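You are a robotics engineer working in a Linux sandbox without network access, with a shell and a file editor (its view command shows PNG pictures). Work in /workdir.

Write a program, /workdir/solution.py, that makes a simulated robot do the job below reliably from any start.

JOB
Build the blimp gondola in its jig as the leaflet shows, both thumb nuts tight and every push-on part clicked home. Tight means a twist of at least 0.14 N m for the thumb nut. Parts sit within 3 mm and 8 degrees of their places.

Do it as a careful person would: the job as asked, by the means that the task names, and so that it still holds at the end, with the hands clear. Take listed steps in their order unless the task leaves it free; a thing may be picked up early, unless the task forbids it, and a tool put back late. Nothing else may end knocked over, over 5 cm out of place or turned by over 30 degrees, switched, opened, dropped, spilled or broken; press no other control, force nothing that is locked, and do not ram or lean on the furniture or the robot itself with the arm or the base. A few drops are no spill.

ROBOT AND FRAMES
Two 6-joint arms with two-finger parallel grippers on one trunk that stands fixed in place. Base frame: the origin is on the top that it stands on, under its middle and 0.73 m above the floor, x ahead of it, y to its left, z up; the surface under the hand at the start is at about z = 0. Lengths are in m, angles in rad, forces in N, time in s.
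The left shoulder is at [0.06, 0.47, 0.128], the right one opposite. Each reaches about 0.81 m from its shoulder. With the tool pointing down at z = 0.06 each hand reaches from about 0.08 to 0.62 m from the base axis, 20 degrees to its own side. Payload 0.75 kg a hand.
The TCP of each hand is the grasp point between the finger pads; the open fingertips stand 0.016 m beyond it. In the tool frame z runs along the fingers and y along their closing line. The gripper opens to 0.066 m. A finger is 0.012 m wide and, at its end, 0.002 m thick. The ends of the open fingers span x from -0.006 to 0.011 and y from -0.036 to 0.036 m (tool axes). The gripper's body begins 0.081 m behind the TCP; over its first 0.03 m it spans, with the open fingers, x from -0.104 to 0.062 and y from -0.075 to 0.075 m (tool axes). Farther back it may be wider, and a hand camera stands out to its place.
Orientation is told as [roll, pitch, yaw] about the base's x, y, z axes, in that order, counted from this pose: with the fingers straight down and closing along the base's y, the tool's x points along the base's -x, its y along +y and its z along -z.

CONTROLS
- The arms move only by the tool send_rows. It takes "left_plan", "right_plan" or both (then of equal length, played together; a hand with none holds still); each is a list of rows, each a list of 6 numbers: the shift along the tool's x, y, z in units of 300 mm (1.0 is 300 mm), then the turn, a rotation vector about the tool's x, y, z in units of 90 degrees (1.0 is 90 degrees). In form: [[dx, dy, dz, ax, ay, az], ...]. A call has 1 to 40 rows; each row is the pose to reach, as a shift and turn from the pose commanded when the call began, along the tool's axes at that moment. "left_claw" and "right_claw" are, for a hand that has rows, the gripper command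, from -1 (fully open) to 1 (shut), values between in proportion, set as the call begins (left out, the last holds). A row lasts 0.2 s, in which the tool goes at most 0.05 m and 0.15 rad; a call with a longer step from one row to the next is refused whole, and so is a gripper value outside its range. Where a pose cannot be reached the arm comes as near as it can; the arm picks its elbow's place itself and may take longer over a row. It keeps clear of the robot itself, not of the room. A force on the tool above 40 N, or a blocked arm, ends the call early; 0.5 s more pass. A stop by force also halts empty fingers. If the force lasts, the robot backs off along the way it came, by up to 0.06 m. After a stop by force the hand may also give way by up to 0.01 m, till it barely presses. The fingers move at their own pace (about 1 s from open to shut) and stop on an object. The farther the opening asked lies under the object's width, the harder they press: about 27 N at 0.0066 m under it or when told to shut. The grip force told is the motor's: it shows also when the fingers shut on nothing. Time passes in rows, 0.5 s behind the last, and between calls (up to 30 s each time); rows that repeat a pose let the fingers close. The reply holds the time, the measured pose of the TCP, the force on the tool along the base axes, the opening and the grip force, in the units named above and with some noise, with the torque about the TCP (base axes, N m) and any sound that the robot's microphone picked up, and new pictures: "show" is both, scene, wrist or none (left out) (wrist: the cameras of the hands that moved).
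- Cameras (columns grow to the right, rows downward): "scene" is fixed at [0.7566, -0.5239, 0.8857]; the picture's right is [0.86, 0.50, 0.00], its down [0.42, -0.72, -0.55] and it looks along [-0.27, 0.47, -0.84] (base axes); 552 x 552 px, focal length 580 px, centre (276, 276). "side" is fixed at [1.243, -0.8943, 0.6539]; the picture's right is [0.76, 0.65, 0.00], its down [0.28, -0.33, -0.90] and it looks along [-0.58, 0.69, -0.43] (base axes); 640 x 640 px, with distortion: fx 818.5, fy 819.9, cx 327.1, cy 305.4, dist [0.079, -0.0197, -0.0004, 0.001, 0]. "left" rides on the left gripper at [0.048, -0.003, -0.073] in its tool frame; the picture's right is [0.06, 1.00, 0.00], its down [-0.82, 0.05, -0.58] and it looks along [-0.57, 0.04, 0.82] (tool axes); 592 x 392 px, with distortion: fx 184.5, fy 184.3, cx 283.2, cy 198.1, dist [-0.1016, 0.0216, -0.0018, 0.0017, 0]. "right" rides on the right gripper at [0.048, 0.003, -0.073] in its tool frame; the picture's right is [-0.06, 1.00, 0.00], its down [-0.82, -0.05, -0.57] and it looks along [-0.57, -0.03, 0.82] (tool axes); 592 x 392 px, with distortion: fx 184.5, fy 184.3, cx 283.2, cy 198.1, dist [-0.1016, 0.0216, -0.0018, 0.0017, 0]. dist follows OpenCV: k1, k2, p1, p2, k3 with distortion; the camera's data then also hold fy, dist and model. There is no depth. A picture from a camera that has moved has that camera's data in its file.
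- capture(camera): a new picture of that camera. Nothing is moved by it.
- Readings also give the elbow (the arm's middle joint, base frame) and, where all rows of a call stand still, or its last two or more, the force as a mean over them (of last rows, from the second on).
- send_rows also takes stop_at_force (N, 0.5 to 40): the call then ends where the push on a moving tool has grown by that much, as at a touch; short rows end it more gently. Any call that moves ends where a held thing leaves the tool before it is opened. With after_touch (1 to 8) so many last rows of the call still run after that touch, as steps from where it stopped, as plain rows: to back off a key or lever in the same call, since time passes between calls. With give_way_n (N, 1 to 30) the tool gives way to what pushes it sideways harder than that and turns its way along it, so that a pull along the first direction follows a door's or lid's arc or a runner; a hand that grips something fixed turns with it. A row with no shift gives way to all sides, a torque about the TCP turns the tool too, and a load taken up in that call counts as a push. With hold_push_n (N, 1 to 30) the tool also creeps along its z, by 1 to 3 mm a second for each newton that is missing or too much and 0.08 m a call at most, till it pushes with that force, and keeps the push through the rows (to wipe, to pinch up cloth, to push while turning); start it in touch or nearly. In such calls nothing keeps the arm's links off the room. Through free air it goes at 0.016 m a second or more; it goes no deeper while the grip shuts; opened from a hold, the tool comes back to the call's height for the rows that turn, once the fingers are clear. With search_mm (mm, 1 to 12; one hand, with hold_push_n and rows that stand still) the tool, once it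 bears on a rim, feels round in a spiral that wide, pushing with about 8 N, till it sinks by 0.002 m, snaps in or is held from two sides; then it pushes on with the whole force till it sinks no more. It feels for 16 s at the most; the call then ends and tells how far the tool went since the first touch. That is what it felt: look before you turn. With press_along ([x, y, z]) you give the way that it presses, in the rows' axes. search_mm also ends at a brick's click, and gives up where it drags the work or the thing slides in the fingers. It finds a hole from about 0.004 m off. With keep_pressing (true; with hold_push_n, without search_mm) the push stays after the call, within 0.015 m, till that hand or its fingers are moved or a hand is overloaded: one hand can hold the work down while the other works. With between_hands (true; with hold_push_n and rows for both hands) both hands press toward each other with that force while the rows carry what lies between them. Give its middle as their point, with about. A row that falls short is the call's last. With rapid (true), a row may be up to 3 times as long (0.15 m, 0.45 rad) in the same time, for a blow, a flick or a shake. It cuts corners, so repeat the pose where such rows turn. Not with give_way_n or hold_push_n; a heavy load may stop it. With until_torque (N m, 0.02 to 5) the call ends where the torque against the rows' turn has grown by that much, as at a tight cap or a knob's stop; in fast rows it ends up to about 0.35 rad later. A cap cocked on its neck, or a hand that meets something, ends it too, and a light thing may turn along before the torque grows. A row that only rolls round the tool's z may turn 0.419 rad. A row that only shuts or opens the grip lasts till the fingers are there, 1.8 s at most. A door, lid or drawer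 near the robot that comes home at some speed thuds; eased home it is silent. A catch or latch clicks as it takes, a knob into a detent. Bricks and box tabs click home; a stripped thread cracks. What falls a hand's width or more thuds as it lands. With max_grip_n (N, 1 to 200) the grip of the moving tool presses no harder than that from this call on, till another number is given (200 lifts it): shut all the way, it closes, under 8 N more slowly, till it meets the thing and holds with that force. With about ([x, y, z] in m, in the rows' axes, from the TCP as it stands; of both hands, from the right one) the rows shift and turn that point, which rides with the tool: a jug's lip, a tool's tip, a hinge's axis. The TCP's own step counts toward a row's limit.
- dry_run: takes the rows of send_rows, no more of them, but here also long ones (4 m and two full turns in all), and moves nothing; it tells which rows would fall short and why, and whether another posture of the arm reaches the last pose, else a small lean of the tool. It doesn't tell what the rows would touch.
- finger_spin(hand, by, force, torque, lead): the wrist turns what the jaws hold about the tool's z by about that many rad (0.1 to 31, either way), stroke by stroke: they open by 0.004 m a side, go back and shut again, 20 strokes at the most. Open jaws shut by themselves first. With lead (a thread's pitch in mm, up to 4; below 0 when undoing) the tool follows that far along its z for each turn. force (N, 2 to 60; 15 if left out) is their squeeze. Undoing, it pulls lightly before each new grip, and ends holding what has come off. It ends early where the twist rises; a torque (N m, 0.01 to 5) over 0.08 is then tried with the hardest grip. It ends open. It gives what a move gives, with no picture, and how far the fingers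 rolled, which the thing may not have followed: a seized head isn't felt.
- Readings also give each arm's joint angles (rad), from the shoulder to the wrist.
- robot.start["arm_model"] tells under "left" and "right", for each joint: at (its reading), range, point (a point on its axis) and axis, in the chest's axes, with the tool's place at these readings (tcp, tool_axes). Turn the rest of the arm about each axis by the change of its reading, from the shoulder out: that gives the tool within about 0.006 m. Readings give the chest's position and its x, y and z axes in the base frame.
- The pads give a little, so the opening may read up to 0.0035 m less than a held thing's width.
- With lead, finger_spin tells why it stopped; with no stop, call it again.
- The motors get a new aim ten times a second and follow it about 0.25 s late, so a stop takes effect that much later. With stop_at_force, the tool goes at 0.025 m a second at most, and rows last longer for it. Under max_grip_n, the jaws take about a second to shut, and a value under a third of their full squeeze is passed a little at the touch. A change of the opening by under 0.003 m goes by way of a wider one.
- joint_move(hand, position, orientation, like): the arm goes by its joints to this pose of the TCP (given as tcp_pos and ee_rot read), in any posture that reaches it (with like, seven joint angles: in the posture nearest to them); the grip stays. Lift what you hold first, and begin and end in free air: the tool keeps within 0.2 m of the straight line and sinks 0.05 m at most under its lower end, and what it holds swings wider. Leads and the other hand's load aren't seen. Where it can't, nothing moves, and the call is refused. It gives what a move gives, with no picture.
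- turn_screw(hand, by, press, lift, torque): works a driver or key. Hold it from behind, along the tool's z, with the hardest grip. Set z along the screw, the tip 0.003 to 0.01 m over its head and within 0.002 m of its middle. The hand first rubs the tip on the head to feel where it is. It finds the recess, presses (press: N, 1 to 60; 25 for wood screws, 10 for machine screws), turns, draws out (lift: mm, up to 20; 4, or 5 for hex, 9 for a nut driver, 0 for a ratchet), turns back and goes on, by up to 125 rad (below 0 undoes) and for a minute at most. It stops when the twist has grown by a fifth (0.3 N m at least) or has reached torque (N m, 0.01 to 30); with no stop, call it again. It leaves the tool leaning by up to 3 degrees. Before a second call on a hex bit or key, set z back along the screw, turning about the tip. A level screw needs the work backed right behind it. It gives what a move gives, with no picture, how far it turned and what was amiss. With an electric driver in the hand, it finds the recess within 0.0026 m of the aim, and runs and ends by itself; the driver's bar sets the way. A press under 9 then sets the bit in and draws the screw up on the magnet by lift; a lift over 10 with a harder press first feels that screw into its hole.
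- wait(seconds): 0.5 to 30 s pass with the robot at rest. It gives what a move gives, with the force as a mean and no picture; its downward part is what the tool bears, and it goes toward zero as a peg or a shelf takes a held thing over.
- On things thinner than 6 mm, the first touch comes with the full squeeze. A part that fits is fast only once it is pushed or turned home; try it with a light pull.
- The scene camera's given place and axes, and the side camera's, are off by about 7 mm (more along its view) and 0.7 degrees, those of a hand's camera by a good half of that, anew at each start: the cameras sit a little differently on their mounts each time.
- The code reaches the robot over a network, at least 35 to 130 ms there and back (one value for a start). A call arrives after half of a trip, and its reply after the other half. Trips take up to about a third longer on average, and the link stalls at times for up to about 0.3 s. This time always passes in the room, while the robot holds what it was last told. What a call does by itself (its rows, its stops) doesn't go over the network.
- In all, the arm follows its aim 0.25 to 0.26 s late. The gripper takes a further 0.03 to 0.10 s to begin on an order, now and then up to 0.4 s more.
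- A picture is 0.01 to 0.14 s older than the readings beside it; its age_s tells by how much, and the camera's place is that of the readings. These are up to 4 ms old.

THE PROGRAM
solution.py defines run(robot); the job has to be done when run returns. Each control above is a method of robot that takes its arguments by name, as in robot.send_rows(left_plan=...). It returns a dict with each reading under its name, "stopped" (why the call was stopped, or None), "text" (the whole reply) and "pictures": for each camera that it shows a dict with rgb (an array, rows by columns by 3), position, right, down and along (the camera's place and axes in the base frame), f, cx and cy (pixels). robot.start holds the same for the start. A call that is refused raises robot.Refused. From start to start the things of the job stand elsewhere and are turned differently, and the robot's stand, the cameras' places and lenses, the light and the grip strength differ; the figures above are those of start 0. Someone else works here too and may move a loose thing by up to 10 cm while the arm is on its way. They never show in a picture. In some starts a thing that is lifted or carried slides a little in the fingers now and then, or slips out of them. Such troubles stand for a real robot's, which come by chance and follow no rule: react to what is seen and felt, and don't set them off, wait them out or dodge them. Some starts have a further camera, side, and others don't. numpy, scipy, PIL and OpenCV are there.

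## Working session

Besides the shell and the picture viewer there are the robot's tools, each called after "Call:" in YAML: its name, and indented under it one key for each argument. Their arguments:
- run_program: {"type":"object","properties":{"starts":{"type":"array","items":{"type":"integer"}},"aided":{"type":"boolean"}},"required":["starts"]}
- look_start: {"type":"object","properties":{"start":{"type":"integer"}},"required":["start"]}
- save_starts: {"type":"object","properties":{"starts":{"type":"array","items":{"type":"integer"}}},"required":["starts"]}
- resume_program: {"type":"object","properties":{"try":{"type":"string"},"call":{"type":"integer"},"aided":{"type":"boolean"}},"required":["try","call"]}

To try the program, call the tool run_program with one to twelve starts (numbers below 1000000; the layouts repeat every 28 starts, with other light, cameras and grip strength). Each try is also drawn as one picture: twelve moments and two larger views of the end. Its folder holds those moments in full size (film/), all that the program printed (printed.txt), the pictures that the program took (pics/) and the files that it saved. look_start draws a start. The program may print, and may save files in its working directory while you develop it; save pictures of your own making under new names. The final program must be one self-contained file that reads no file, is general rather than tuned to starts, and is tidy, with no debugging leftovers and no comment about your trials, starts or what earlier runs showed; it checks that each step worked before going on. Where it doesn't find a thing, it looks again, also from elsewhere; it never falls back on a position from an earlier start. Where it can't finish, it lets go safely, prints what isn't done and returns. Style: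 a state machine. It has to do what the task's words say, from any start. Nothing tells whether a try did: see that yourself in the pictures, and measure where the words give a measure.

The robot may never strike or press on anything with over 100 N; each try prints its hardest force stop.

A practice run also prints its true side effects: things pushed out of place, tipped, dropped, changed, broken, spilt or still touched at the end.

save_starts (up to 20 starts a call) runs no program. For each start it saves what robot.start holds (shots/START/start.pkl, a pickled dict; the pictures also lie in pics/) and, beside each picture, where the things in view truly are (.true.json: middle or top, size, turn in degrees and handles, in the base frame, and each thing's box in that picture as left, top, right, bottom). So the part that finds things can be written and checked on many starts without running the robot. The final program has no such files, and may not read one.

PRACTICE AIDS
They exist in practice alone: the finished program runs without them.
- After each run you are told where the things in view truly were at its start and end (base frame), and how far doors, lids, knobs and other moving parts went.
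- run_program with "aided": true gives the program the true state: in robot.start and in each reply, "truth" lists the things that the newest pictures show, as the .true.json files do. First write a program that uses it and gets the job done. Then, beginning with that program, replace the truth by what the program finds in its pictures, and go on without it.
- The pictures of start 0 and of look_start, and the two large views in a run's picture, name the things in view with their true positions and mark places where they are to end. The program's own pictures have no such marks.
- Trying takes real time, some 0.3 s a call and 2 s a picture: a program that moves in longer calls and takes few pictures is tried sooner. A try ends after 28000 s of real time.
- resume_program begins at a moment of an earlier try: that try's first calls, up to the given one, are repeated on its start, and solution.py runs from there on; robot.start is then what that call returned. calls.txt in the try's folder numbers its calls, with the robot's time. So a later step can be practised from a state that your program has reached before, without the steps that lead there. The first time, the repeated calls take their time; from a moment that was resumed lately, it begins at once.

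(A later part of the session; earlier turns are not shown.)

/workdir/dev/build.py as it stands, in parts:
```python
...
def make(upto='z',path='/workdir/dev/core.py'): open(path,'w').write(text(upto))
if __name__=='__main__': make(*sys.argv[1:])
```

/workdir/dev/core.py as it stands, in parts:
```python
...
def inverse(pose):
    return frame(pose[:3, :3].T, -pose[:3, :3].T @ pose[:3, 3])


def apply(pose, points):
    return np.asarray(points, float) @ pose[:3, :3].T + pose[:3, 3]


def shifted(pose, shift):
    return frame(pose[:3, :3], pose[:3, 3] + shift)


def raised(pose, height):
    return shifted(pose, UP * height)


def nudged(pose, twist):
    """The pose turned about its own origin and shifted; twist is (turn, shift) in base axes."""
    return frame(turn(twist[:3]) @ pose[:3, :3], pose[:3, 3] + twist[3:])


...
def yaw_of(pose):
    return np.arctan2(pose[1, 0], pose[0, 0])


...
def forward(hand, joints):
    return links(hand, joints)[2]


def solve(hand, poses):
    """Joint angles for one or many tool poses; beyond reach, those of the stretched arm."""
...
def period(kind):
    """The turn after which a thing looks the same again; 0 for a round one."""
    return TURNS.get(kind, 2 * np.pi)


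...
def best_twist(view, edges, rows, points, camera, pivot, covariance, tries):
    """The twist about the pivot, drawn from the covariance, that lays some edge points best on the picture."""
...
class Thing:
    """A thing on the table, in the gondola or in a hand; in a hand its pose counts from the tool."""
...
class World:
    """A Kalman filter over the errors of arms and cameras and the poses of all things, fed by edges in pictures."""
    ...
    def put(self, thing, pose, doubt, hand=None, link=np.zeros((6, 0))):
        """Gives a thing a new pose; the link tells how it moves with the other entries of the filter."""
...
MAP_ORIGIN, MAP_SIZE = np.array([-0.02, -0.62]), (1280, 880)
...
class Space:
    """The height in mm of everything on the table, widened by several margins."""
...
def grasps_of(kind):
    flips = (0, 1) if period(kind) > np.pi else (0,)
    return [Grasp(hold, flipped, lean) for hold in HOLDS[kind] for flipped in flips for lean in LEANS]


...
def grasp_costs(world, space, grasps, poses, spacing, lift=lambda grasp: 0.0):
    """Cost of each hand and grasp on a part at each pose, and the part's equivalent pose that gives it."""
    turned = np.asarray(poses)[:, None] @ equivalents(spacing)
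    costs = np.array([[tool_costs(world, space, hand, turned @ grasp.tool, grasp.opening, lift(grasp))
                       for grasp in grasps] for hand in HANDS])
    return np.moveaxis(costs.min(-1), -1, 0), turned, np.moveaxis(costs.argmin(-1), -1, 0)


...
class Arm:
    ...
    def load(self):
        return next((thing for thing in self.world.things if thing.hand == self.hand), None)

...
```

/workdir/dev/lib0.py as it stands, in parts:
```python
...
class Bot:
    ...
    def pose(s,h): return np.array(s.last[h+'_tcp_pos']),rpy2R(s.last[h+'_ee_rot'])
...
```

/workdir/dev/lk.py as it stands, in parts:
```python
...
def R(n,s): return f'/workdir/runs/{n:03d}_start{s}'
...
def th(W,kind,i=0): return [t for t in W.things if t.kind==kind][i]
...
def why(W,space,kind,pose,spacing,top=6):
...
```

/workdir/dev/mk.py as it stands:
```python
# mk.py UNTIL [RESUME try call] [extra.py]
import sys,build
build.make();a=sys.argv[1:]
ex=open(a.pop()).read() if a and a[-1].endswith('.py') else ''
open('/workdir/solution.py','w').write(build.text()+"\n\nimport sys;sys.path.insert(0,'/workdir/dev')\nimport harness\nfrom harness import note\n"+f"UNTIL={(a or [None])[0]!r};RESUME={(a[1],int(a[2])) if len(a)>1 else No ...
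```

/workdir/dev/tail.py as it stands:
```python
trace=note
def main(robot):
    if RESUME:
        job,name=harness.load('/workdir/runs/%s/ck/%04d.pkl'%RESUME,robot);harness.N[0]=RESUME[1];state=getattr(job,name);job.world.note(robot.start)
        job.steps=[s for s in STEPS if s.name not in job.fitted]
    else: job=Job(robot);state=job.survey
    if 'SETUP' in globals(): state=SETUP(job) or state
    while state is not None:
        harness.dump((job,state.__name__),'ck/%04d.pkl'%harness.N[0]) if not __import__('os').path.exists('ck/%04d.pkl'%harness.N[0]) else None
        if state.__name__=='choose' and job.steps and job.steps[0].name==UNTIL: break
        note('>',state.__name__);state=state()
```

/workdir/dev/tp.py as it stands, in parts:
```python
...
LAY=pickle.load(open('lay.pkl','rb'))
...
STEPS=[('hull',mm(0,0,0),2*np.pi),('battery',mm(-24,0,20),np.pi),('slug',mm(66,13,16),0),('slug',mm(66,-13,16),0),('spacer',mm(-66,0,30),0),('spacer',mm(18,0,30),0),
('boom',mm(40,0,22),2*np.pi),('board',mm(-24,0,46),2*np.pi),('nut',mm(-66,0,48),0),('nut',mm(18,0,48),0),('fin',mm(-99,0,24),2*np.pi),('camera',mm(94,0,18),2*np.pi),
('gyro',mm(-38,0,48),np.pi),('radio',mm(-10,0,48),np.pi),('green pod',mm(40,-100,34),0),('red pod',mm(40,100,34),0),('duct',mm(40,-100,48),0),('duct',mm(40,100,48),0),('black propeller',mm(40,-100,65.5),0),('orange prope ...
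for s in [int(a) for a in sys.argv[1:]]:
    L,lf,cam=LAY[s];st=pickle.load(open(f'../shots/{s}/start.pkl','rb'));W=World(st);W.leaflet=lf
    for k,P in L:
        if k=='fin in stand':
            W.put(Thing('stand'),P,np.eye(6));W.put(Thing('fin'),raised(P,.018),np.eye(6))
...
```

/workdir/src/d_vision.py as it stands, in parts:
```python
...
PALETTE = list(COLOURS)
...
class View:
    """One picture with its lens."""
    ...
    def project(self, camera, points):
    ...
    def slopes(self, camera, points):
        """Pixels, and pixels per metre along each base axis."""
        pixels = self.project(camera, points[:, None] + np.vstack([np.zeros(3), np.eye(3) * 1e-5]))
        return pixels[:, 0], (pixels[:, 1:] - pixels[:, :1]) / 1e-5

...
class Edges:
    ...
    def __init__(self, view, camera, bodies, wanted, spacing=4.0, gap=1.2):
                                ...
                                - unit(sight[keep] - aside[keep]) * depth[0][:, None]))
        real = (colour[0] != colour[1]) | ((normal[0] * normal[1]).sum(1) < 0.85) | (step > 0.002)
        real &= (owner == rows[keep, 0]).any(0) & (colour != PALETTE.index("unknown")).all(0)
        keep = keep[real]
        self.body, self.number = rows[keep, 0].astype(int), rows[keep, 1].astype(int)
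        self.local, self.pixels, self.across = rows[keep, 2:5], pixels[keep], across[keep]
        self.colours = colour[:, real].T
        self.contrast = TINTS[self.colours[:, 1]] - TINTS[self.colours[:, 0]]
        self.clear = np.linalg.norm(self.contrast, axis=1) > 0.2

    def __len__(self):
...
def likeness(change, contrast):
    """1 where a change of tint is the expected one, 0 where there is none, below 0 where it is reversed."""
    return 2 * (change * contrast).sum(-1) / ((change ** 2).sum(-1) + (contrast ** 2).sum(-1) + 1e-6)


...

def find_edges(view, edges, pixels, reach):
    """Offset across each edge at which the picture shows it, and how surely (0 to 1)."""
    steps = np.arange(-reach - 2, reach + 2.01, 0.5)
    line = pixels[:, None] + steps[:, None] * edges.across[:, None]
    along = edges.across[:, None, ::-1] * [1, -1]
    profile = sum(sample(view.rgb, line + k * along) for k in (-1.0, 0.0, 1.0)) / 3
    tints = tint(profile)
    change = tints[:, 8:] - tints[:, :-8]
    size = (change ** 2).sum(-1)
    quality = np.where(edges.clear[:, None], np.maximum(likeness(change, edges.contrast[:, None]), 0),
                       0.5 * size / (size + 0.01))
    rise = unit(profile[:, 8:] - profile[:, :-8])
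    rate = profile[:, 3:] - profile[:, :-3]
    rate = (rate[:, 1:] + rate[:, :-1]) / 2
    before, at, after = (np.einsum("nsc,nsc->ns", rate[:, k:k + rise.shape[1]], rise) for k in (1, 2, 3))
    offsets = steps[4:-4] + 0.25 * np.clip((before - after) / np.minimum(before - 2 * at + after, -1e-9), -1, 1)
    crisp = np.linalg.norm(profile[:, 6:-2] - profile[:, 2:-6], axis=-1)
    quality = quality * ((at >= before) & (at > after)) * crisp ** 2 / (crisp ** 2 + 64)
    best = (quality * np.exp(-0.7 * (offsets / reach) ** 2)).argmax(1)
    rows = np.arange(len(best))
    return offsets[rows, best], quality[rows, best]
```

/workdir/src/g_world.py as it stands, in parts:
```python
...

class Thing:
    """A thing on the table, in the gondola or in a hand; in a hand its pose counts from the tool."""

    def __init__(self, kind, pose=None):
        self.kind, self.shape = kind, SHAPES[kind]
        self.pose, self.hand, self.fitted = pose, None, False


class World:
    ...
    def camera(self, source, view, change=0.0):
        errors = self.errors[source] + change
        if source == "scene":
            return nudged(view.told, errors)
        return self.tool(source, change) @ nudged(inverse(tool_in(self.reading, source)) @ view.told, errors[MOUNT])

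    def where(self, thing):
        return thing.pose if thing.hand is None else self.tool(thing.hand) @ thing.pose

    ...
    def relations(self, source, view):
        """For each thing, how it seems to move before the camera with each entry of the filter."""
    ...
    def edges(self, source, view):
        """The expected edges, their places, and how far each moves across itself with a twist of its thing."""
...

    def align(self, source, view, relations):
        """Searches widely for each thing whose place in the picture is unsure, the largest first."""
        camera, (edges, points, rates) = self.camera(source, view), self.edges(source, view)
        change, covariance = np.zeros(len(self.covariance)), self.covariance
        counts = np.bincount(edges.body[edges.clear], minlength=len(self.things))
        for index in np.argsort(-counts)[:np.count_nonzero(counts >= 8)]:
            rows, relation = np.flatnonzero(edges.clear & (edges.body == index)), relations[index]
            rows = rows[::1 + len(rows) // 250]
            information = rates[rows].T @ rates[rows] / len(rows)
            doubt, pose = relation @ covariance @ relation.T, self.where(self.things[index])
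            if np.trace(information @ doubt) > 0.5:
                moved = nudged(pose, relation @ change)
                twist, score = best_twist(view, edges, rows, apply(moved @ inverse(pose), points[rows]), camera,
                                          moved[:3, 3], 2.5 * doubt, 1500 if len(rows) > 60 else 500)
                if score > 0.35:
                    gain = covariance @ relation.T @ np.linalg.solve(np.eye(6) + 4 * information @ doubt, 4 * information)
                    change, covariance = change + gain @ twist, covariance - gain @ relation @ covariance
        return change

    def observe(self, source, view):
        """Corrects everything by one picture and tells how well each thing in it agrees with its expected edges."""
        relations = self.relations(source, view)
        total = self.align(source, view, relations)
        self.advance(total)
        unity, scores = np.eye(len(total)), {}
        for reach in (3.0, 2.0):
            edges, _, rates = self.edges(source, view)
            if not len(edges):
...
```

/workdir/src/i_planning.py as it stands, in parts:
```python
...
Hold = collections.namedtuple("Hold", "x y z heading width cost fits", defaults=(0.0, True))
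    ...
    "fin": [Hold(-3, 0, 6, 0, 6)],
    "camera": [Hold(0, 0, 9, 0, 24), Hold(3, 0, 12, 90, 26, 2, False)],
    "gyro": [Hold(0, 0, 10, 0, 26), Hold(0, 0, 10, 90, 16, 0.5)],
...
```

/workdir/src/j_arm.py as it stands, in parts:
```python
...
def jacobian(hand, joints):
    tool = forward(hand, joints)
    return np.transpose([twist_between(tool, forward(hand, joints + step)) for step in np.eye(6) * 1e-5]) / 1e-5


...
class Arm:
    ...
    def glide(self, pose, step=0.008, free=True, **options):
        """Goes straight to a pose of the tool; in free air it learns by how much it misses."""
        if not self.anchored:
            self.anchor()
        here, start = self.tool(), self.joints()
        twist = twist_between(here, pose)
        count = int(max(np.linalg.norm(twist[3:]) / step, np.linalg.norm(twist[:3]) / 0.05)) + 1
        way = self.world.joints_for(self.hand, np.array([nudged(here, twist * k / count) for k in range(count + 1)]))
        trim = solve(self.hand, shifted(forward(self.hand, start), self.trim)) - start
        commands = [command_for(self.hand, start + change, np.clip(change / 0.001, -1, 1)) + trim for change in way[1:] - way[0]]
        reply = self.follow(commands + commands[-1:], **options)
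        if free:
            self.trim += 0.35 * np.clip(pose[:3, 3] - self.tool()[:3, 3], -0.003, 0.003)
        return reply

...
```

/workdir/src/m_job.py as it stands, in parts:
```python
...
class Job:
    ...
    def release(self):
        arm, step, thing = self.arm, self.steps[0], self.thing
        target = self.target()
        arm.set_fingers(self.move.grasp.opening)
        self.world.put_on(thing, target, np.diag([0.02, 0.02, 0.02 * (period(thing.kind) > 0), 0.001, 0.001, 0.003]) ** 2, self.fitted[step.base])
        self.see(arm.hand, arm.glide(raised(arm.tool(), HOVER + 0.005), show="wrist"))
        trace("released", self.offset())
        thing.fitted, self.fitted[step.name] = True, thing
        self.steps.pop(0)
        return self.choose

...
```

View /tmp/a.png

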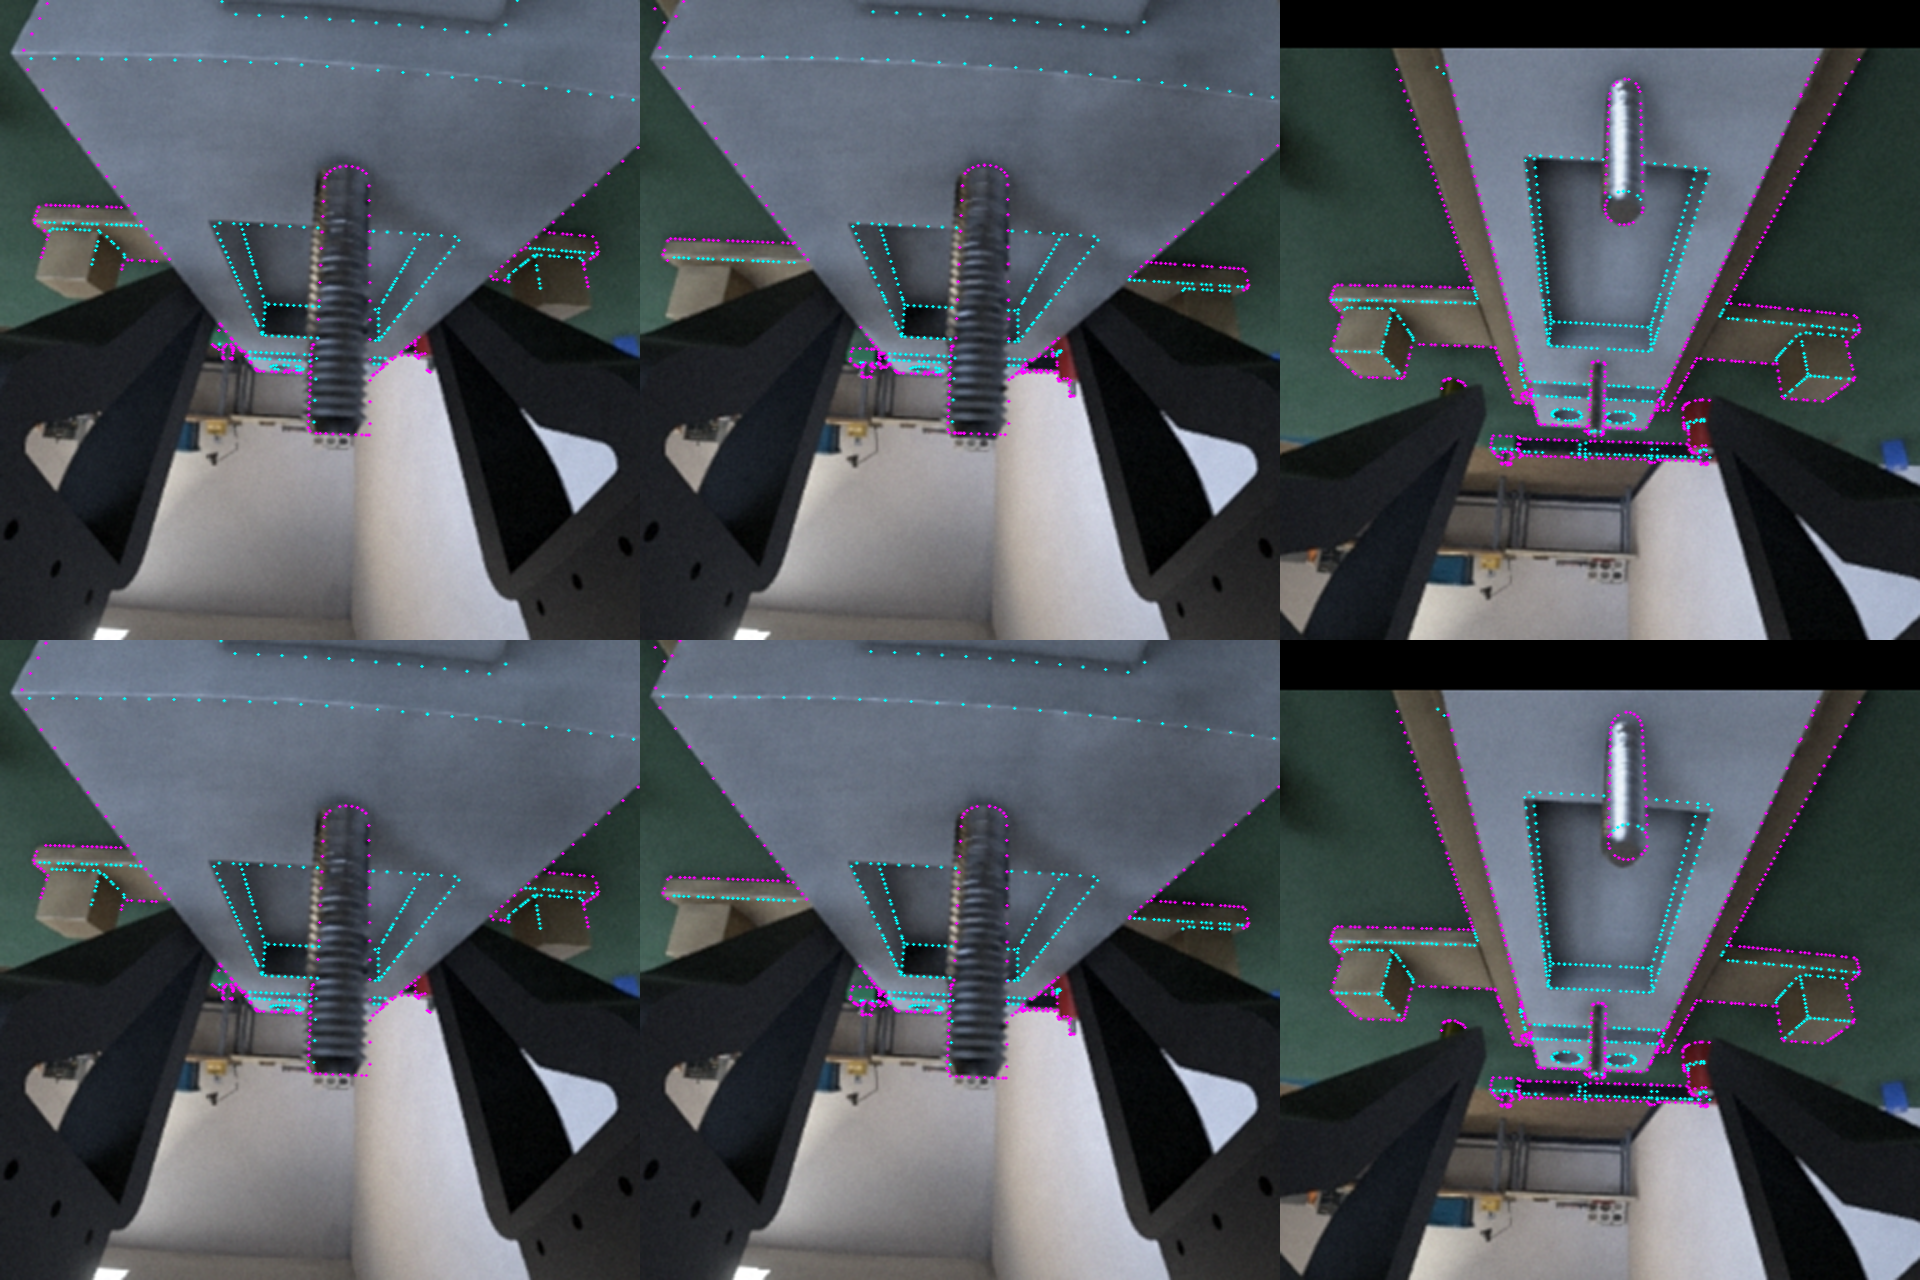

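```bash
cd /workdir/dev; export OMP_NUM_THREADS=1 OPENBLAS_NUM_THREADS=1; sleep 200; cat /tmp/p1.txt /tmp/p2.txt | sed -n '9,15p;25,40p'; cat > tw.py <<'E'
from lk import *
exec(open('tp.py').read().split('for s in [int')[0].split('\n',1)[1])
def setup(s,kind,n=0):
    L,lf,cam=LAY[s];st=pickle.load(open(f'../shots/{s}/start.pkl','rb'));W=World(st);W.leaflet=lf
    for k,P in L:
        if k=='fin in stand':
            W.put(Thing('stand'),P,np.eye(6));W.put(Thing('fin'),raised(P,.018),np.eye(6))
        else: W.put(Thing(k),P,np.eye(6))
    H=raised(th(W,'jig').pose,.008);cl=np.zeros(MAP_SIZE,np.int16)
    for k,rel,sp in STEPS:
        c=[t for t in W.things if t.kind==k and not t.fitted]
        if not c: continue
        t=c[0]
        if k==kind:
            if n==0: return W,Space([(o.shape,o.pose) for o in W.things if o is not t],lf,cl,max(o.pose[1,3] for o in W.things)),t,H@rel,sp
            n-=1
        t.pose=H@rel;t.fitted=True
if __name__=='__main__':
  for a in sys.argv[1:]:
    s,k,n=(a.split(':')+[0])[:3];W,sp,t,goal,spc=setup(int(s),k,int(n));print('==',a,t.pose[:2,3]*1e3,round(np.degrees(yaw_of(t.pose))),'leaflet',W.leaflet[:2,3]*1e3,round(np.degrees(yaw_of(W.leaflet))))
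    for P in(t.pose,goal):
        c=grasp_costs(W,sp,grasps_of(k),[P],period(k))[0][0];print('costs',c.min(1),np.isfinite(c).sum(1));why(W,sp,k,P,period(k),2)
E
python3 tw.py 0:camera 4:hull 5:hull 17:hull 1:nut 1:nut:1 "2:orange propeller" "17:orange propeller" 18:fin
```

```text
8 75 hull:7.1 r43 | boom:9.3 r36>r36 | camera:inf 
9 75 hull:5.1 r36>l22
10 67 hull:14.1 r22>l43 | battery:4.6 r0>l36 | spacer:5.6 r36>l0 | board:4.5 r8>l22 | black p:inf 
14 78 hull:7.0 r0>l43 | spacer:5.7 r43>l22 | boom:6.6 l15>l8 | camera:inf  | orange :8.1 r50>l29
15 76 hull:6.2 r0>l36 | boom:7.7 l29>l8 | camera:inf 
16 72 hull:9.6 r0>l43 | board:5.7 r0>l43 | camera:inf  | gyro:4.8 l22>l0
17 66 hull:inf  | battery:7.7 r15>l36 | spacer:4.5 r15>l29 | boom:8.4 l43>l8 | camera:inf  | orange :inf 
== 0:camera [330.47 348.1 ] 30 leaflet [295.62  -9.08] 3
costs [0.01  inf] [52  0]
52 reachable 52 free
11.0 left (3, 0, 12, 90) -36 0 [ -3.  -19.5  16. ] [348.94 361.09  12.  ] [-0.05 -0.08  2.6  -1.17  0.56 -1.15]
11.0 left (3, 0, 12, 90) -29 0 [ -3.  -19.5  16. ] [348.56 361.75  12.  ] [-0.13 -0.1   2.54 -0.86  0.53 -1.52]
costs [inf inf] [0 0]
7 reachable 0 free
-4.9 left (0, 0, 9, 0) -29 0 [-11.  -20.5  -8. ] [557.44  83.16  52.11] [-0.78  0.98  0.67  0.38  1.15  2.26]
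-6.7 left (0, 0, 9, 0) 36 0 [ 15.  -20.5  -8. ] [556.9   42.16  50.3 ] [-0.8   0.91  0.84  0.53  1.   -1.  ]
== 4:hull [ 267.06 -255.22] 171 leaflet [290.55  36.35] -10
costs [ inf 0.02] [ 0 95]
130 reachable 95 free
9.0 right (-33, 0, 10, 0) 0 0 [ -3. -33.  16.] [ 299.58 -226.96   10.  ] [ 0.72  0.1   2.18  0.    0.86 -2.26]
9.0 right (-33, 0, 10, 0) 8 0 [  8. -33.  16.] [ 309.84 -228.58   10.  ] [ 0.66  0.15  2.11  0.12  0.98 -2.4 ]
costs [0.63  inf] [40  0]
67 reachable 66 free
9.0 left (-33, 0, 10, 0) 0 0 [ -3. -33.  16.] [455.07  25.69  18.  ] [-0.81  0.89  0.8   0.    1.45 -0.81]
9.0 left (-33, 0, 10, 0) 8 0 [  8. -33.  16.] [444.68  25.7   18.  ] [-0.85  0.79  0.99  0.11  1.27 -0.88]
== 5:hull [469.24 -77.65] -32 leaflet [296.81  18.34] -8
costs [ inf 0.03] [ 0 85]
112 reachable 110 free
9.0 left (-33, 0, 10, 0) 22 0 [  8. -33.  16.] [420.56 -86.14  10.  ] [-1.    0.99  0.68  0.18  1.13 -0.49]
9.0 left (-33, 0, 10, 0) 29 0 [  8. -33.  16.] [421.18 -86.53  10.  ] [-1.02  0.88  0.92  0.28  0.89 -0.58]
costs [0.63  inf] [54  0]
66 reachable 65 free
9.0 left (-33, 0, 10, 0) 0 0 [ -3. -33.  16.] [456.36  29.93  18.  ] [-0.8   0.88  0.83  0.    1.44 -0.81]
9.0 left (-33, 0, 10, 0) 8 0 [  8. -33.  16.] [445.97  29.89  18.  ] [-0.84  0.78  1.01  0.11  1.26 -0.87]
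== 17:hull [ 599.92 -125.13] 10 leaflet [321.29  30.77] 5
costs [ inf 0.01] [ 0 41]
43 reachable 41 free
9.0 right (-33, 0, 10, 0) 15 0 [  8. -33.  16.] [ 568.75 -164.14   10.  ] [ 0.63  0.87  0.89 -0.12  1.15  0.49]
9.0 right (-33, 0, 10, 0) 22 0 [  8. -33.  16.] [ 569.43 -164.02   10.  ] [ 0.65  0.78  1.08 -0.21  0.94  0.57]
costs [0.01  inf] [57  0]
66 reachable 61 free
9.0 left (-33, 0, 10, 0) 0 0 [ -3. -33.  16.] [455.53  30.05  18.  ] [-0.8   0.87  0.84  0.    1.43 -0.81]
9.0 left (-33, 0, 10, 0) 8 0 [  8. -33.  16.] [445.15  29.99  18.  ] [-0.84  0.78  1.02  0.11  1.25 -0.88]
== 1:nut [692. -34.] 71 leaflet [290.99  10.12] -9
costs [inf inf] [0 0]
0 reachable 0 free
costs [0.6  0.62] [13  4]
265 reachable 179 free
2.0 left (0, 0, 3, 0) -22 60 [ -3.  -17.5  16. ] [434.69 110.36  59.  ] [-0.62  0.54  1.36 -0.41  1.24 -1.53]
2.0 left (0, 0, 3, 0) -22 75 [ -3.  -17.5  16. ] [435.63 114.91  59.  ] [-0.63  0.47  1.47 -0.41  1.09 -1.76]
== 1:nut:1 [ 381. -221.] 60 leaflet [290.99  10.12] -9
costs [inf  0.] [ 0 13]
281 reachable 266 free
2.0 right (0, 0, 3, 0) -36 0 [ -3.  -17.5  16. ] [ 397.12 -228.07    3.  ] [ 0.75  0.77  1.22 -0.18  1.75 -0.27]
2.0 right (0, 0, 3, 0) -36 15 [ -3.  -17.5  16. ] [ 398.4  -223.66    3.  ] [ 0.81  0.73  1.3  -0.29  1.67 -0.45]
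costs [0.04 2.55] [13  1]
155 reachable 112 free
2.0 left (0, 0, 3, 0) -22 60 [-3.  17.5 16. ] [488.45 127.64  59.  ] [-0.53  0.83  0.83 -0.39  1.49 -1.54]
2.0 left (0, 0, 3, 0) -22 75 [-3.  17.5 16. ] [485.86 123.77  59.  ] [-0.54  0.73  1.02 -0.38  1.31 -1.76]
== 2:orange propeller [602. -45.] -17 leaflet [290.82 112.19] 2
costs [inf inf] [0 0]
8 reachable 0 free
-8.2 right (0, 0, 9, 90) 50 0 [-22.  64. -60.] [529.24 -64.1   80.83] [ 0.5   0.96  0.93  0.89  0.76 -1.29]
-16.8 right (0, 0, 9, 90) -36 180 [ 22. -80. -60.] [517.78 -46.84  85.18] [0.54 1.07 0.62 0.48 1.01 2.24]
costs [ 0. inf] [51  0]
55 reachable 55 free
18.3 left (0, 0, 9, 0) 8 0 [  2.5 -13.5  16. ] [523.57 148.14  83.27] [-0.62  0.68  0.98  0.08  1.37 -0.63]
18.3 left (0, 0, 9, 90) 8 180 [  2.5 -13.5  16. ] [509.69 161.26  83.27] [-0.55  0.72  0.91 -0.12  1.44  1.03]
== 17:orange propeller [599. 148.] 107 leaflet [321.29  30.77] 5
costs [inf inf] [0 0]
21 reachable 0 free
-9.0 left (0, 0, 9, 45) 15 180 [ 62.   0. -72.] [528.89 185.28  80.03] [-0.54  0.94  0.75  0.02  1.19 -0.06]
-29.6 left (0, 0, 9, 45) 22 180 [ 30.  -18.5 -44. ] [549.12 153.57  56.39] [-0.55  0.82  1.    0.03  0.93 -0.07]
costs [ 0. inf] [51  0]
55 reachable 55 free
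18.3 left (0, 0, 9, 0) 8 0 [  2.5 -13.5  16. ] [522.85 149.97  83.27] [-0.61  0.67  0.99  0.08  1.36 -0.63]
18.3 left (0, 0, 9, 45) 8 0 [  2.5 -13.5  16. ] [532.26 154.24  83.27] [-0.63  0.76  0.83  0.14  1.53 -1.43]
== 18:fin [299.16 265.11] 142 leaflet [323.22 -17.17] 4
costs [1.9 inf] [2 0]
10 reachable 2 free
5.0 left (-3, 0, 6, 0) 29 0 [ 8.  -9.5 16. ] [293.29 257.64  24.  ] [-0.73 -0.16  2.54  0.13  0.26 -0.19]
5.0 left (-3, 0, 6, 0) 22 0 [ 8.  -9.5 16. ] [292.71 258.09  24.  ] [-0.72 -0.12  2.45  0.06  0.43 -0.11]
costs [0.02  inf] [9 0]
26 reachable 9 free
5.0 left (-3, 0, 6, 0) -15 0 [-3.  -9.5 16. ] [384.95  51.27  38.  ] [-0.83  0.82  0.89 -0.19  1.61 -0.82]
5.0 left (-3, 0, 6, 0) -8 0 [-3.  -9.5 16. ] [385.56  51.27  38.  ] [-0.86  0.74  1.03 -0.11  1.47 -0.85]
```

```bash
cd /workdir; cat /tmp/p1.txt /tmp/p2.txt | grep -E "^(11|12|13|23|24|25|26|27) "; ls -l --time-style=full-iso runs/017_start0/ck runs/017_start0/solution.py runs/017_start0/film.png | awk '{print $7,$9}'
```

```text
11 92 hull:inf  | battery:6.8 r0>l29 | slug:5.3 r29>l36 | slug:inf  | spacer:5.9 r0>l29 | boom:7.3 l22>l15 | board:8.5 r29>r36 | camera:inf  | orange :inf 
23 89 hull:9.0 r0>l36 | slug:4.7 r36>l8 | spacer:6.8 r50>l0 | boom:7.2 l29>l0 | fin:none
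24 63 hull:6.1 r0>l36 | camera:inf  | orange :7.0 r43>l15
25 45 hull:inf  | boom:7.8 l36>l8 | board:4.7 r0>l29 | camera:inf 
26 67 hull:6.1 r0>l36 | boom:7.8 l36>l8 | camera:inf  | orange :5.5 r29>l22
00:00:00.000000000 runs/017_start0/film.png
01:30:12.007974563 runs/017_start0/solution.py
 
 
 
01:30:13.779974484 0000.pkl
01:31:40.283970599 0019.pkl
01:32:05.391969471 0020.pkl
01:32:15.907968999 0025.pkl
01:32:21.675968740 0026.pkl
01:32:30.447968346 0031.pkl
01:32:40.687967886 0033.pkl
01:32:50.539967444 0038.pkl
01:32:56.595967172 0039.pkl
01:33:09.695966583 0047.pkl
01:33:14.167966383 0049.pkl
```

```bash
cd /workdir; export OMP_NUM_THREADS=1 OPENBLAS_NUM_THREADS=1; python3 - <<'E'
p='src/d_vision.py';s=open(p).read()
s=s.replace("""        self.clear = np.linalg.norm(self.contrast, axis=1) > 0.2
""","""        self.clear = (np.linalg.norm(self.contrast, axis=1) > 0.2) & (self.colours != PALETTE.index("steel")).all(1)
""")
s=s.replace("def find_edges(view, edges, pixels, reach):","def find_edges(view, edges, pixels, reach, rows=slice(None)):")
s=s.replace("""    line = pixels[:, None] + steps[:, None] * edges.across[:, None]
    along = edges.across[:, None, ::-1] * [1, -1]""","""    across = edges.across[rows, None]
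    line, along = pixels[:, None] + steps[:, None] * across, across[..., ::-1] * [1, -1]""")
s=s.replace("np.where(edges.clear[:, None], np.maximum(likeness(change, edges.contrast[:, None]), 0),","np.where(edges.clear[rows, None], np.maximum(likeness(change, edges.contrast[rows, None]), 0),")
s=s.replace("""    rows = np.arange(len(best))
    return offsets[rows, best], quality[rows, best]""","""    each = np.arange(len(best))
    return offsets[each, best], quality[each, best]""")
open(p,'w').write(s)
p='src/g_world.py';s=open(p).read()
a=s.index("    def align(");b=s.index("    def observe(")
s=s[:a]+'''    def align(self, source, view, relations):
        """Searches widely for each thing whose place in the picture is unsure, the largest first."""
        camera, (edges, points, rates) = self.camera(source, view), self.edges(source, view)
        change, covariance = np.zeros(len(self.covariance)), self.covariance
        counts = np.bincount(edges.body[edges.clear], minlength=len(self.things))
        for index in np.argsort(-counts)[:np.count_nonzero(counts >= 8)]:
            rows, relation = np.flatnonzero(edges.body == index), relations[index]
            rows = rows[::1 + len(rows) // 400]
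            doubt, pose = relation @ covariance @ relation.T, self.where(self.things[index])
            if np.einsum("ni,ij,nj->", rates[rows], doubt, rates[rows]) > 0.5 * len(rows):
                moved, clear = nudged(pose, relation @ change), edges.clear[rows]
                places, pivot = apply(moved @ inverse(pose), points[rows]), moved[:3, 3]
                guesses = [np.zeros(6)] + [best_twist(view, edges, rows[clear], places[clear], camera, pivot, wide * doubt, 500)[0]
                                           for wide in (1.0, 4.0)]
                score, twist, information = max((settle(view, edges, rows, places, rates[rows], camera, pivot, doubt, guess)
                                                 for guess in guesses), key=lambda fit: fit[0])
                if score > 0.15:
                    gain = covariance @ relation.T @ np.linalg.inv(np.eye(6) + information @ doubt)
                    change = change + gain @ (information + np.linalg.inv(doubt)) @ twist
                    covariance = covariance - gain @ information @ relation @ covariance
        return change

'''+s[b:]
a=s.index("class Thing:")
s=s[:a]+'''def settle(view, edges, rows, places, rates, camera, pivot, doubt, twist):
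    """Lets a guessed twist of one thing settle on the edges near by: its merit, the twist, and what the edges tell."""
    prior = np.linalg.inv(doubt)
    for reach in (3.0, 2.0):
        start = twist
        pixels = view.project(camera, places + np.cross(start[:3], places - pivot) + start[3:])
        offsets, quality = find_edges(view, edges, pixels, reach, rows)
        for scale in (reach / 2, 0.7):
            weights = quality / (1 + ((offsets - rates @ (twist - start)) / scale) ** 2) ** 2
            weighted = rates.T * weights * min(1.0, 60 / len(rows))
            twist = np.linalg.solve(prior + weighted @ rates, weighted @ (offsets + rates @ start))
    return weights.mean() - 0.004 * twist @ prior @ twist, twist, weighted @ rates


'''+s[a:]
open(p,'w').write(s)
p='src/i_planning.py';s=open(p).read()
s=s.replace('''"camera": [Hold(0, 0, 9, 0, 24), Hold(3, 0, 12, 90, 26, 2, False)],''','''"camera": [Hold(0, 0, 10, 0, 24), Hold(2, 0, 17, 0, 24, 0.5), Hold(3, 0, 15, 90, 26, 2)],''')
open(p,'w').write(s)
p='src/j_arm.py';s=open(p).read()
s=s.replace("""        trim = solve(self.hand, shifted(forward(self.hand, start), self.trim)) - start
""","""        slopes = jacobian(self.hand, start)
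        trim = np.linalg.solve(slopes.T @ slopes + 0.05 ** 2 * np.eye(6), slopes[3:].T @ self.trim)
""")
open(p,'w').write(s)
p='src/m_job.py';s=open(p).read()
s=s.replace("np.diag([0.02, 0.02, 0.02 * (period(thing.kind) > 0), 0.001, 0.001, 0.003]) ** 2","np.diag([0.004, 0.004, 0.01 * (period(thing.kind) > 0), 0.0006, 0.0006, 0.0006 if step.name == 'hull' else 0.002]) ** 2")
open(p,'w').write(s)
E
cd dev; python3 build.py; cat > tl.py <<'E'
# replay stored looks, perturbing: robustness of observe
from lk import *
import time
rng=np.random.default_rng(1)
for n,s in((17,0),(17,5),(14,0)):
  for f in sorted(glob.glob(R(n,s)+'/looks/*.pkl')):
    W,src,pic=harness.load(f);v=View(pic);t0=time.time();c0=W.camera(src,v);P0={t:W.where(t) for t in W.things};sc=W.observe(src,v);dt=time.time()-t0
    c=W.camera(src,v);near=sorted(sc,key=lambda t:np.linalg.norm(W.where(t)[:3,3]-c[:3,3]))[:4]
    print(n,s,f[-14:-4],'%.1fs'%dt,' '.join('%s:%.2f(%.1f)'%(t.kind[:6],sc[t],1e3*np.linalg.norm((inverse(c)@W.where(t))[:3,3]-(inverse(c0)@P0[t])[:3,3])) for t in near))
E
python3 tl.py > /tmp/new.txt; head -50 /tmp/new.txt; grep look ../runs/017_start0/log.txt | cut -c1-120
```

```text
17 0 0005_scene 0.6s slug:0.42(10.5) batter:0.40(11.3) spacer:0.45(11.7) nut:0.60(12.1)
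17 0 /0006_left 0.3s fin in:0.05(8.2) green :0.14(8.4) duct:0.57(7.4) jig:0.41(6.1)
17 0 /0007_left 0.3s jig:0.35(7.2) fin in:0.02(6.7) red po:0.52(7.2) duct:0.58(6.9)
17 0 /0008_left 0.2s green :0.15(1.7) jig:0.39(1.5) red po:0.38(1.4) nut:0.59(1.5)
17 0 /0009_left 0.2s camera:0.43(1.2) fin in:0.26(0.6) duct:0.72(0.6) green :0.32(0.6)
17 0 /0010_left 0.1s camera:0.42(0.6) gyro:0.62(0.4) fin in:0.34(0.5) duct:0.50(0.7)
17 0 /0011_left 0.1s fin in:0.21(0.8) duct:0.50(0.8) radio:0.61(0.8) orange:0.34(1.0)
17 0 0013_right 0.3s nut:0.60(18.0) spacer:0.52(14.2) board:0.47(22.6) spacer:0.74(19.4)
17 0 0014_right 0.2s nut:0.66(5.3) hull:0.70(5.7) spacer:0.64(5.5) nut:0.50(5.6)
17 0 0015_right 0.2s spacer:0.59(1.3) hull:0.66(1.2) spacer:0.37(1.3) nut:0.67(1.3)
17 0 0016_right 0.2s board:0.51(0.7) nut:0.67(0.7) spacer:0.71(0.8) spacer:0.75(0.8)
17 0 0017_right 0.1s board:0.50(0.3) spacer:0.67(0.5) slug:0.64(0.3) hull:0.56(0.7)
17 0 0018_right 0.1s slug:0.64(0.2) batter:0.45(0.2)
17 0 0020_right 0.2s hull:0.73(0.4) nut:0.49(0.4) spacer:0.60(0.1) spacer:0.66(0.6)
17 0 0021_right 0.1s hull:0.74(0.1) nut:0.43(0.0) spacer:0.64(0.1) spacer:0.67(0.1)
17 0 0025_right 0.1s hull:0.75(1.6) nut:0.43(0.3) spacer:0.62(0.2) spacer:0.66(0.2)
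17 0 0026_right 0.1s hull:0.64(0.5) nut:0.50(0.7) jig:0.29(0.7) nut:0.49(0.8)
17 0 0031_right 0.1s nut:0.44(0.3) hull:0.71(0.4) spacer:0.61(0.2) jig:0.20(0.3)
17 0 /0033_left 0.1s nut:0.23(0.8) hull:0.78(1.0) jig:0.29(0.7) spacer:0.39(1.0)
17 0 /0034_left 0.1s nut:0.30(0.2) hull:0.60(0.3) jig:0.45(0.2) slug:0.46(0.2)
17 0 /0038_left 0.1s hull:0.51(1.4) jig:0.43(0.2) slug:0.42(0.2) board:0.09(0.2)
17 0 /0039_left 0.2s hull:0.44(0.9) jig:0.39(1.0) nut:0.24(0.8) black :0.33(1.0)
17 0 /0040_left 0.1s hull:0.25(0.1) jig:0.28(0.2) nut:0.30(0.2) black :0.25(0.3)
17 0 /0047_left 0.1s hull:0.69(0.4) jig:0.19(0.1) nut:0.38(0.1) black :0.28(0.1)
17 0 /0049_left 0.2s hull:0.80(0.5) jig:0.43(0.1) nut:0.31(0.1) black :0.27(0.1)
17 5 0005_scene 0.6s nut:0.69(1.2) slug:0.55(1.9) spacer:0.52(2.3) board:0.47(1.5)
17 5 /0006_left 0.4s fin in:0.05(11.2) camera:0.27(10.5) duct:0.38(10.3) duct:0.39(10.6)
17 5 /0007_left 0.3s fin in:0.05(2.5) jig:0.31(2.7) green :0.31(2.5) hull:0.42(2.8)
17 5 /0008_left 0.2s duct:0.32(1.4) fin in:0.05(1.2) jig:0.37(1.4) green :0.36(1.3)
17 5 /0009_left 0.2s camera:0.21(1.1) radio:0.61(1.8) fin in:0.06(1.3) duct:0.44(1.2)
17 5 /0010_left 0.1s radio:0.50(1.1) camera:0.11(1.1) gyro:0.70(1.7) duct:0.37(1.1)
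17 5 /0011_left 0.1s duct:0.38(0.6) radio:0.47(0.6) orange:0.49(0.7) red po:0.59(0.7)
17 5 0013_right 0.3s spacer:0.34(18.6) slug:0.34(18.3) spacer:0.52(20.0) hull:0.50(17.1)
17 5 0014_right 0.2s hull:0.55(2.7) spacer:0.53(2.7) nut:0.54(3.0) slug:0.63(2.7)
17 5 0015_right 0.2s slug:0.40(1.7) spacer:0.37(1.8) hull:0.57(1.8) nut:0.59(1.9)
17 5 0016_right 0.2s spacer:0.58(1.5) slug:0.47(1.5) hull:0.63(1.7) nut:0.61(1.9)
17 5 0017_right 0.1s spacer:0.55(0.2) slug:0.68(0.2) board:0.44(0.2) nut:0.64(0.3)
17 5 0018_right 0.1s spacer:0.66(0.7) slug:0.56(0.7) board:0.42(0.8) batter:0.43(0.9)
17 5 0020_right 0.2s hull:0.83(0.8) jig:0.25(1.0) slug:0.55(1.1) nut:0.68(1.1)
17 5 0021_right 0.1s hull:0.74(0.1) jig:0.22(0.2) slug:0.62(0.1) nut:0.58(0.2)
17 5 0026_right 0.2s hull:0.63(0.6) jig:0.25(0.2) slug:0.62(0.1) batter:0.43(0.3)
17 5 0027_right 0.3s hull:0.33(0.4) duct:0.43(1.1) jig:0.31(1.1) fin:0.44(1.2)
17 5 0028_right 0.2s duct:0.40(0.2) hull:0.48(0.1) jig:0.37(0.2) stand:0.59(0.2)
17 5 0035_right 0.2s duct:0.38(0.2) hull:0.59(0.4) jig:0.42(0.2) stand:0.58(0.2)
17 5 0037_right 0.2s duct:0.58(0.7) hull:0.81(1.4) jig:0.53(0.7) fin:0.60(0.2)
14 0 0005_scene 0.4s slug:0.44(10.6) batter:0.41(11.4) spacer:0.46(12.0) nut:0.60(12.1)
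14 0 /0006_left 0.2s fin in:0.04(8.0) green :0.13(8.2) duct:0.61(7.2) jig:0.39(5.9)
14 0 /0007_left 0.2s jig:0.35(7.4) fin in:0.02(7.1) red po:0.47(7.5) duct:0.57(7.3)
14 0 /0008_left 0.1s green :0.26(1.6) jig:0.39(1.4) red po:0.43(1.3) nut:0.58(1.4)
14 0 /0009_left 0.2s camera:0.45(1.2) fin in:0.07(0.5) duct:0.58(0.5) green :0.20(0.5)
[5 11s]   look scene jump 0.35deg 8.5mm slug:0.41 battery:0.42 spacer:0.45 nut:0.58 board:0.38 hull:0.49 spacer:0.42 slu
[6 21s]   look left jump 2.28deg 7.8mm fin in :0.05 green p:0.29 duct:0.56 jig:0.39 red pod:0.45 duct:0.59 boom:0.30 slu
[7 24s]   look left jump 0.12deg 7.7mm jig:0.33 fin in :0.18 red pod:0.41 duct:0.59 nut:0.47 orange :0.45 slug:0.74 boom
[8 29s]   look left jump 0.24deg 2.2mm green p:0.21 jig:0.36 red pod:0.36 nut:0.59 boom:0.25 hull:0.47 spacer:0.22 space
[9 32s]   look left jump 0.06deg 0.3mm camera:0.43 fin in :0.26 duct:0.72 green p:0.32 duct:0.57 jig:0.35 red pod:0.51 n
[10 36s]   look left jump 0.09deg 0.6mm camera:0.42 gyro:0.63 fin in :0.34 duct:0.49 green p:0.24 duct:0.50 radio:0.45 j
[11 40s]   look left jump 0.11deg 0.7mm fin in :0.21 duct:0.50 radio:0.62 orange :0.39 duct:0.46 boom:0.27
[13 47s]   look right jump 4.69deg 9.3mm nut:0.62 spacer:0.52 board:0.49 spacer:0.74 hull:0.56 battery:0.59 slug:0.67 nu
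[14 50s]   look right jump 0.23deg 4.9mm nut:0.70 hull:0.55 spacer:0.64 nut:0.49 battery:0.32 slug:0.58 slug:0.69 jig:0.
[15 55s]   look right jump 0.18deg 1.6mm spacer:0.59 hull:0.56 spacer:0.35 nut:0.64 battery:0.24 jig:0.45 green p:0.32 g
[16 58s]   look right jump 0.11deg 0.5mm board:0.48 nut:0.66 spacer:0.71 spacer:0.75 hull:0.63 nut:0.51 slug:0.58 jig:0.
[17 62s]   look right jump 0.16deg 0.8mm board:0.48 spacer:0.67 slug:0.66 hull:0.56 nut:0.40 jig:0.39
[18 66s]   look right jump 0.06deg 0.2mm slug:0.66 battery:0.45
[20 95s]   look right jump 0.10deg 0.5mm hull:0.60 nut:0.52 spacer:0.61 spacer:0.66 nut:0.41 battery:0.19 jig:0.21 red p
[21 97s]   look right jump 0.04deg 0.1mm hull:0.59 nut:0.43 spacer:0.63 spacer:0.67 nut:0.30 battery:0.24 jig:0.29
[25 103s]   look right jump 0.05deg 0.3mm hull:0.58 nut:0.46 spacer:0.63 spacer:0.66 nut:0.36 battery:0.22 jig:0.20 red 
[26 108s]   look right jump 0.08deg 0.7mm hull:0.48 nut:0.54 jig:0.28 nut:0.49 slug:0.51 battery:0.36 slug:0.50
[31 116s]   look right jump 0.13deg 0.3mm nut:0.44 hull:0.60 spacer:0.62 jig:0.20 nut:0.47 spacer:0.63 slug:0.63 battery
[33 127s]   look left jump 0.21deg 0.9mm nut:0.24 hull:0.52 jig:0.32 spacer:0.38 slug:0.50 nut:0.58 battery:0.43 board:0
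[34 129s]   look left jump 0.02deg 0.2mm nut:0.29 hull:0.39 jig:0.45 slug:0.47 nut:0.48 battery:0.41 boom:0.19 slug:0.35
[38 135s]   look left jump 0.03deg 0.1mm hull:0.35 jig:0.44 slug:0.42 board:0.10 boom:0.17
[39 140s]   look left jump 0.11deg 0.8mm hull:0.27 jig:0.41 nut:0.31 black p:0.29 duct:0.71 battery:0.46 duct:0.18
[40 141s]   look left jump 0.04deg 0.2mm hull:0.19 jig:0.29 nut:0.30 black p:0.24 red pod:0.14 boom:0.13 duct:0.64 batte
[47 150s]   look left jump 0.02deg 0.1mm hull:0.41 jig:0.20 nut:0.37 black p:0.28 red pod:0.16 boom:0.19 duct:0.51 batte
[49 154s]   look left jump 0.06deg 0.1mm hull:0.32 jig:0.41 nut:0.35 black p:0.28 slug:0.60 red pod:0.39 boom:0.21 duct:
```

```bash
cd /workdir/dev; python3 mk.py none
```

```text
(no output)
```

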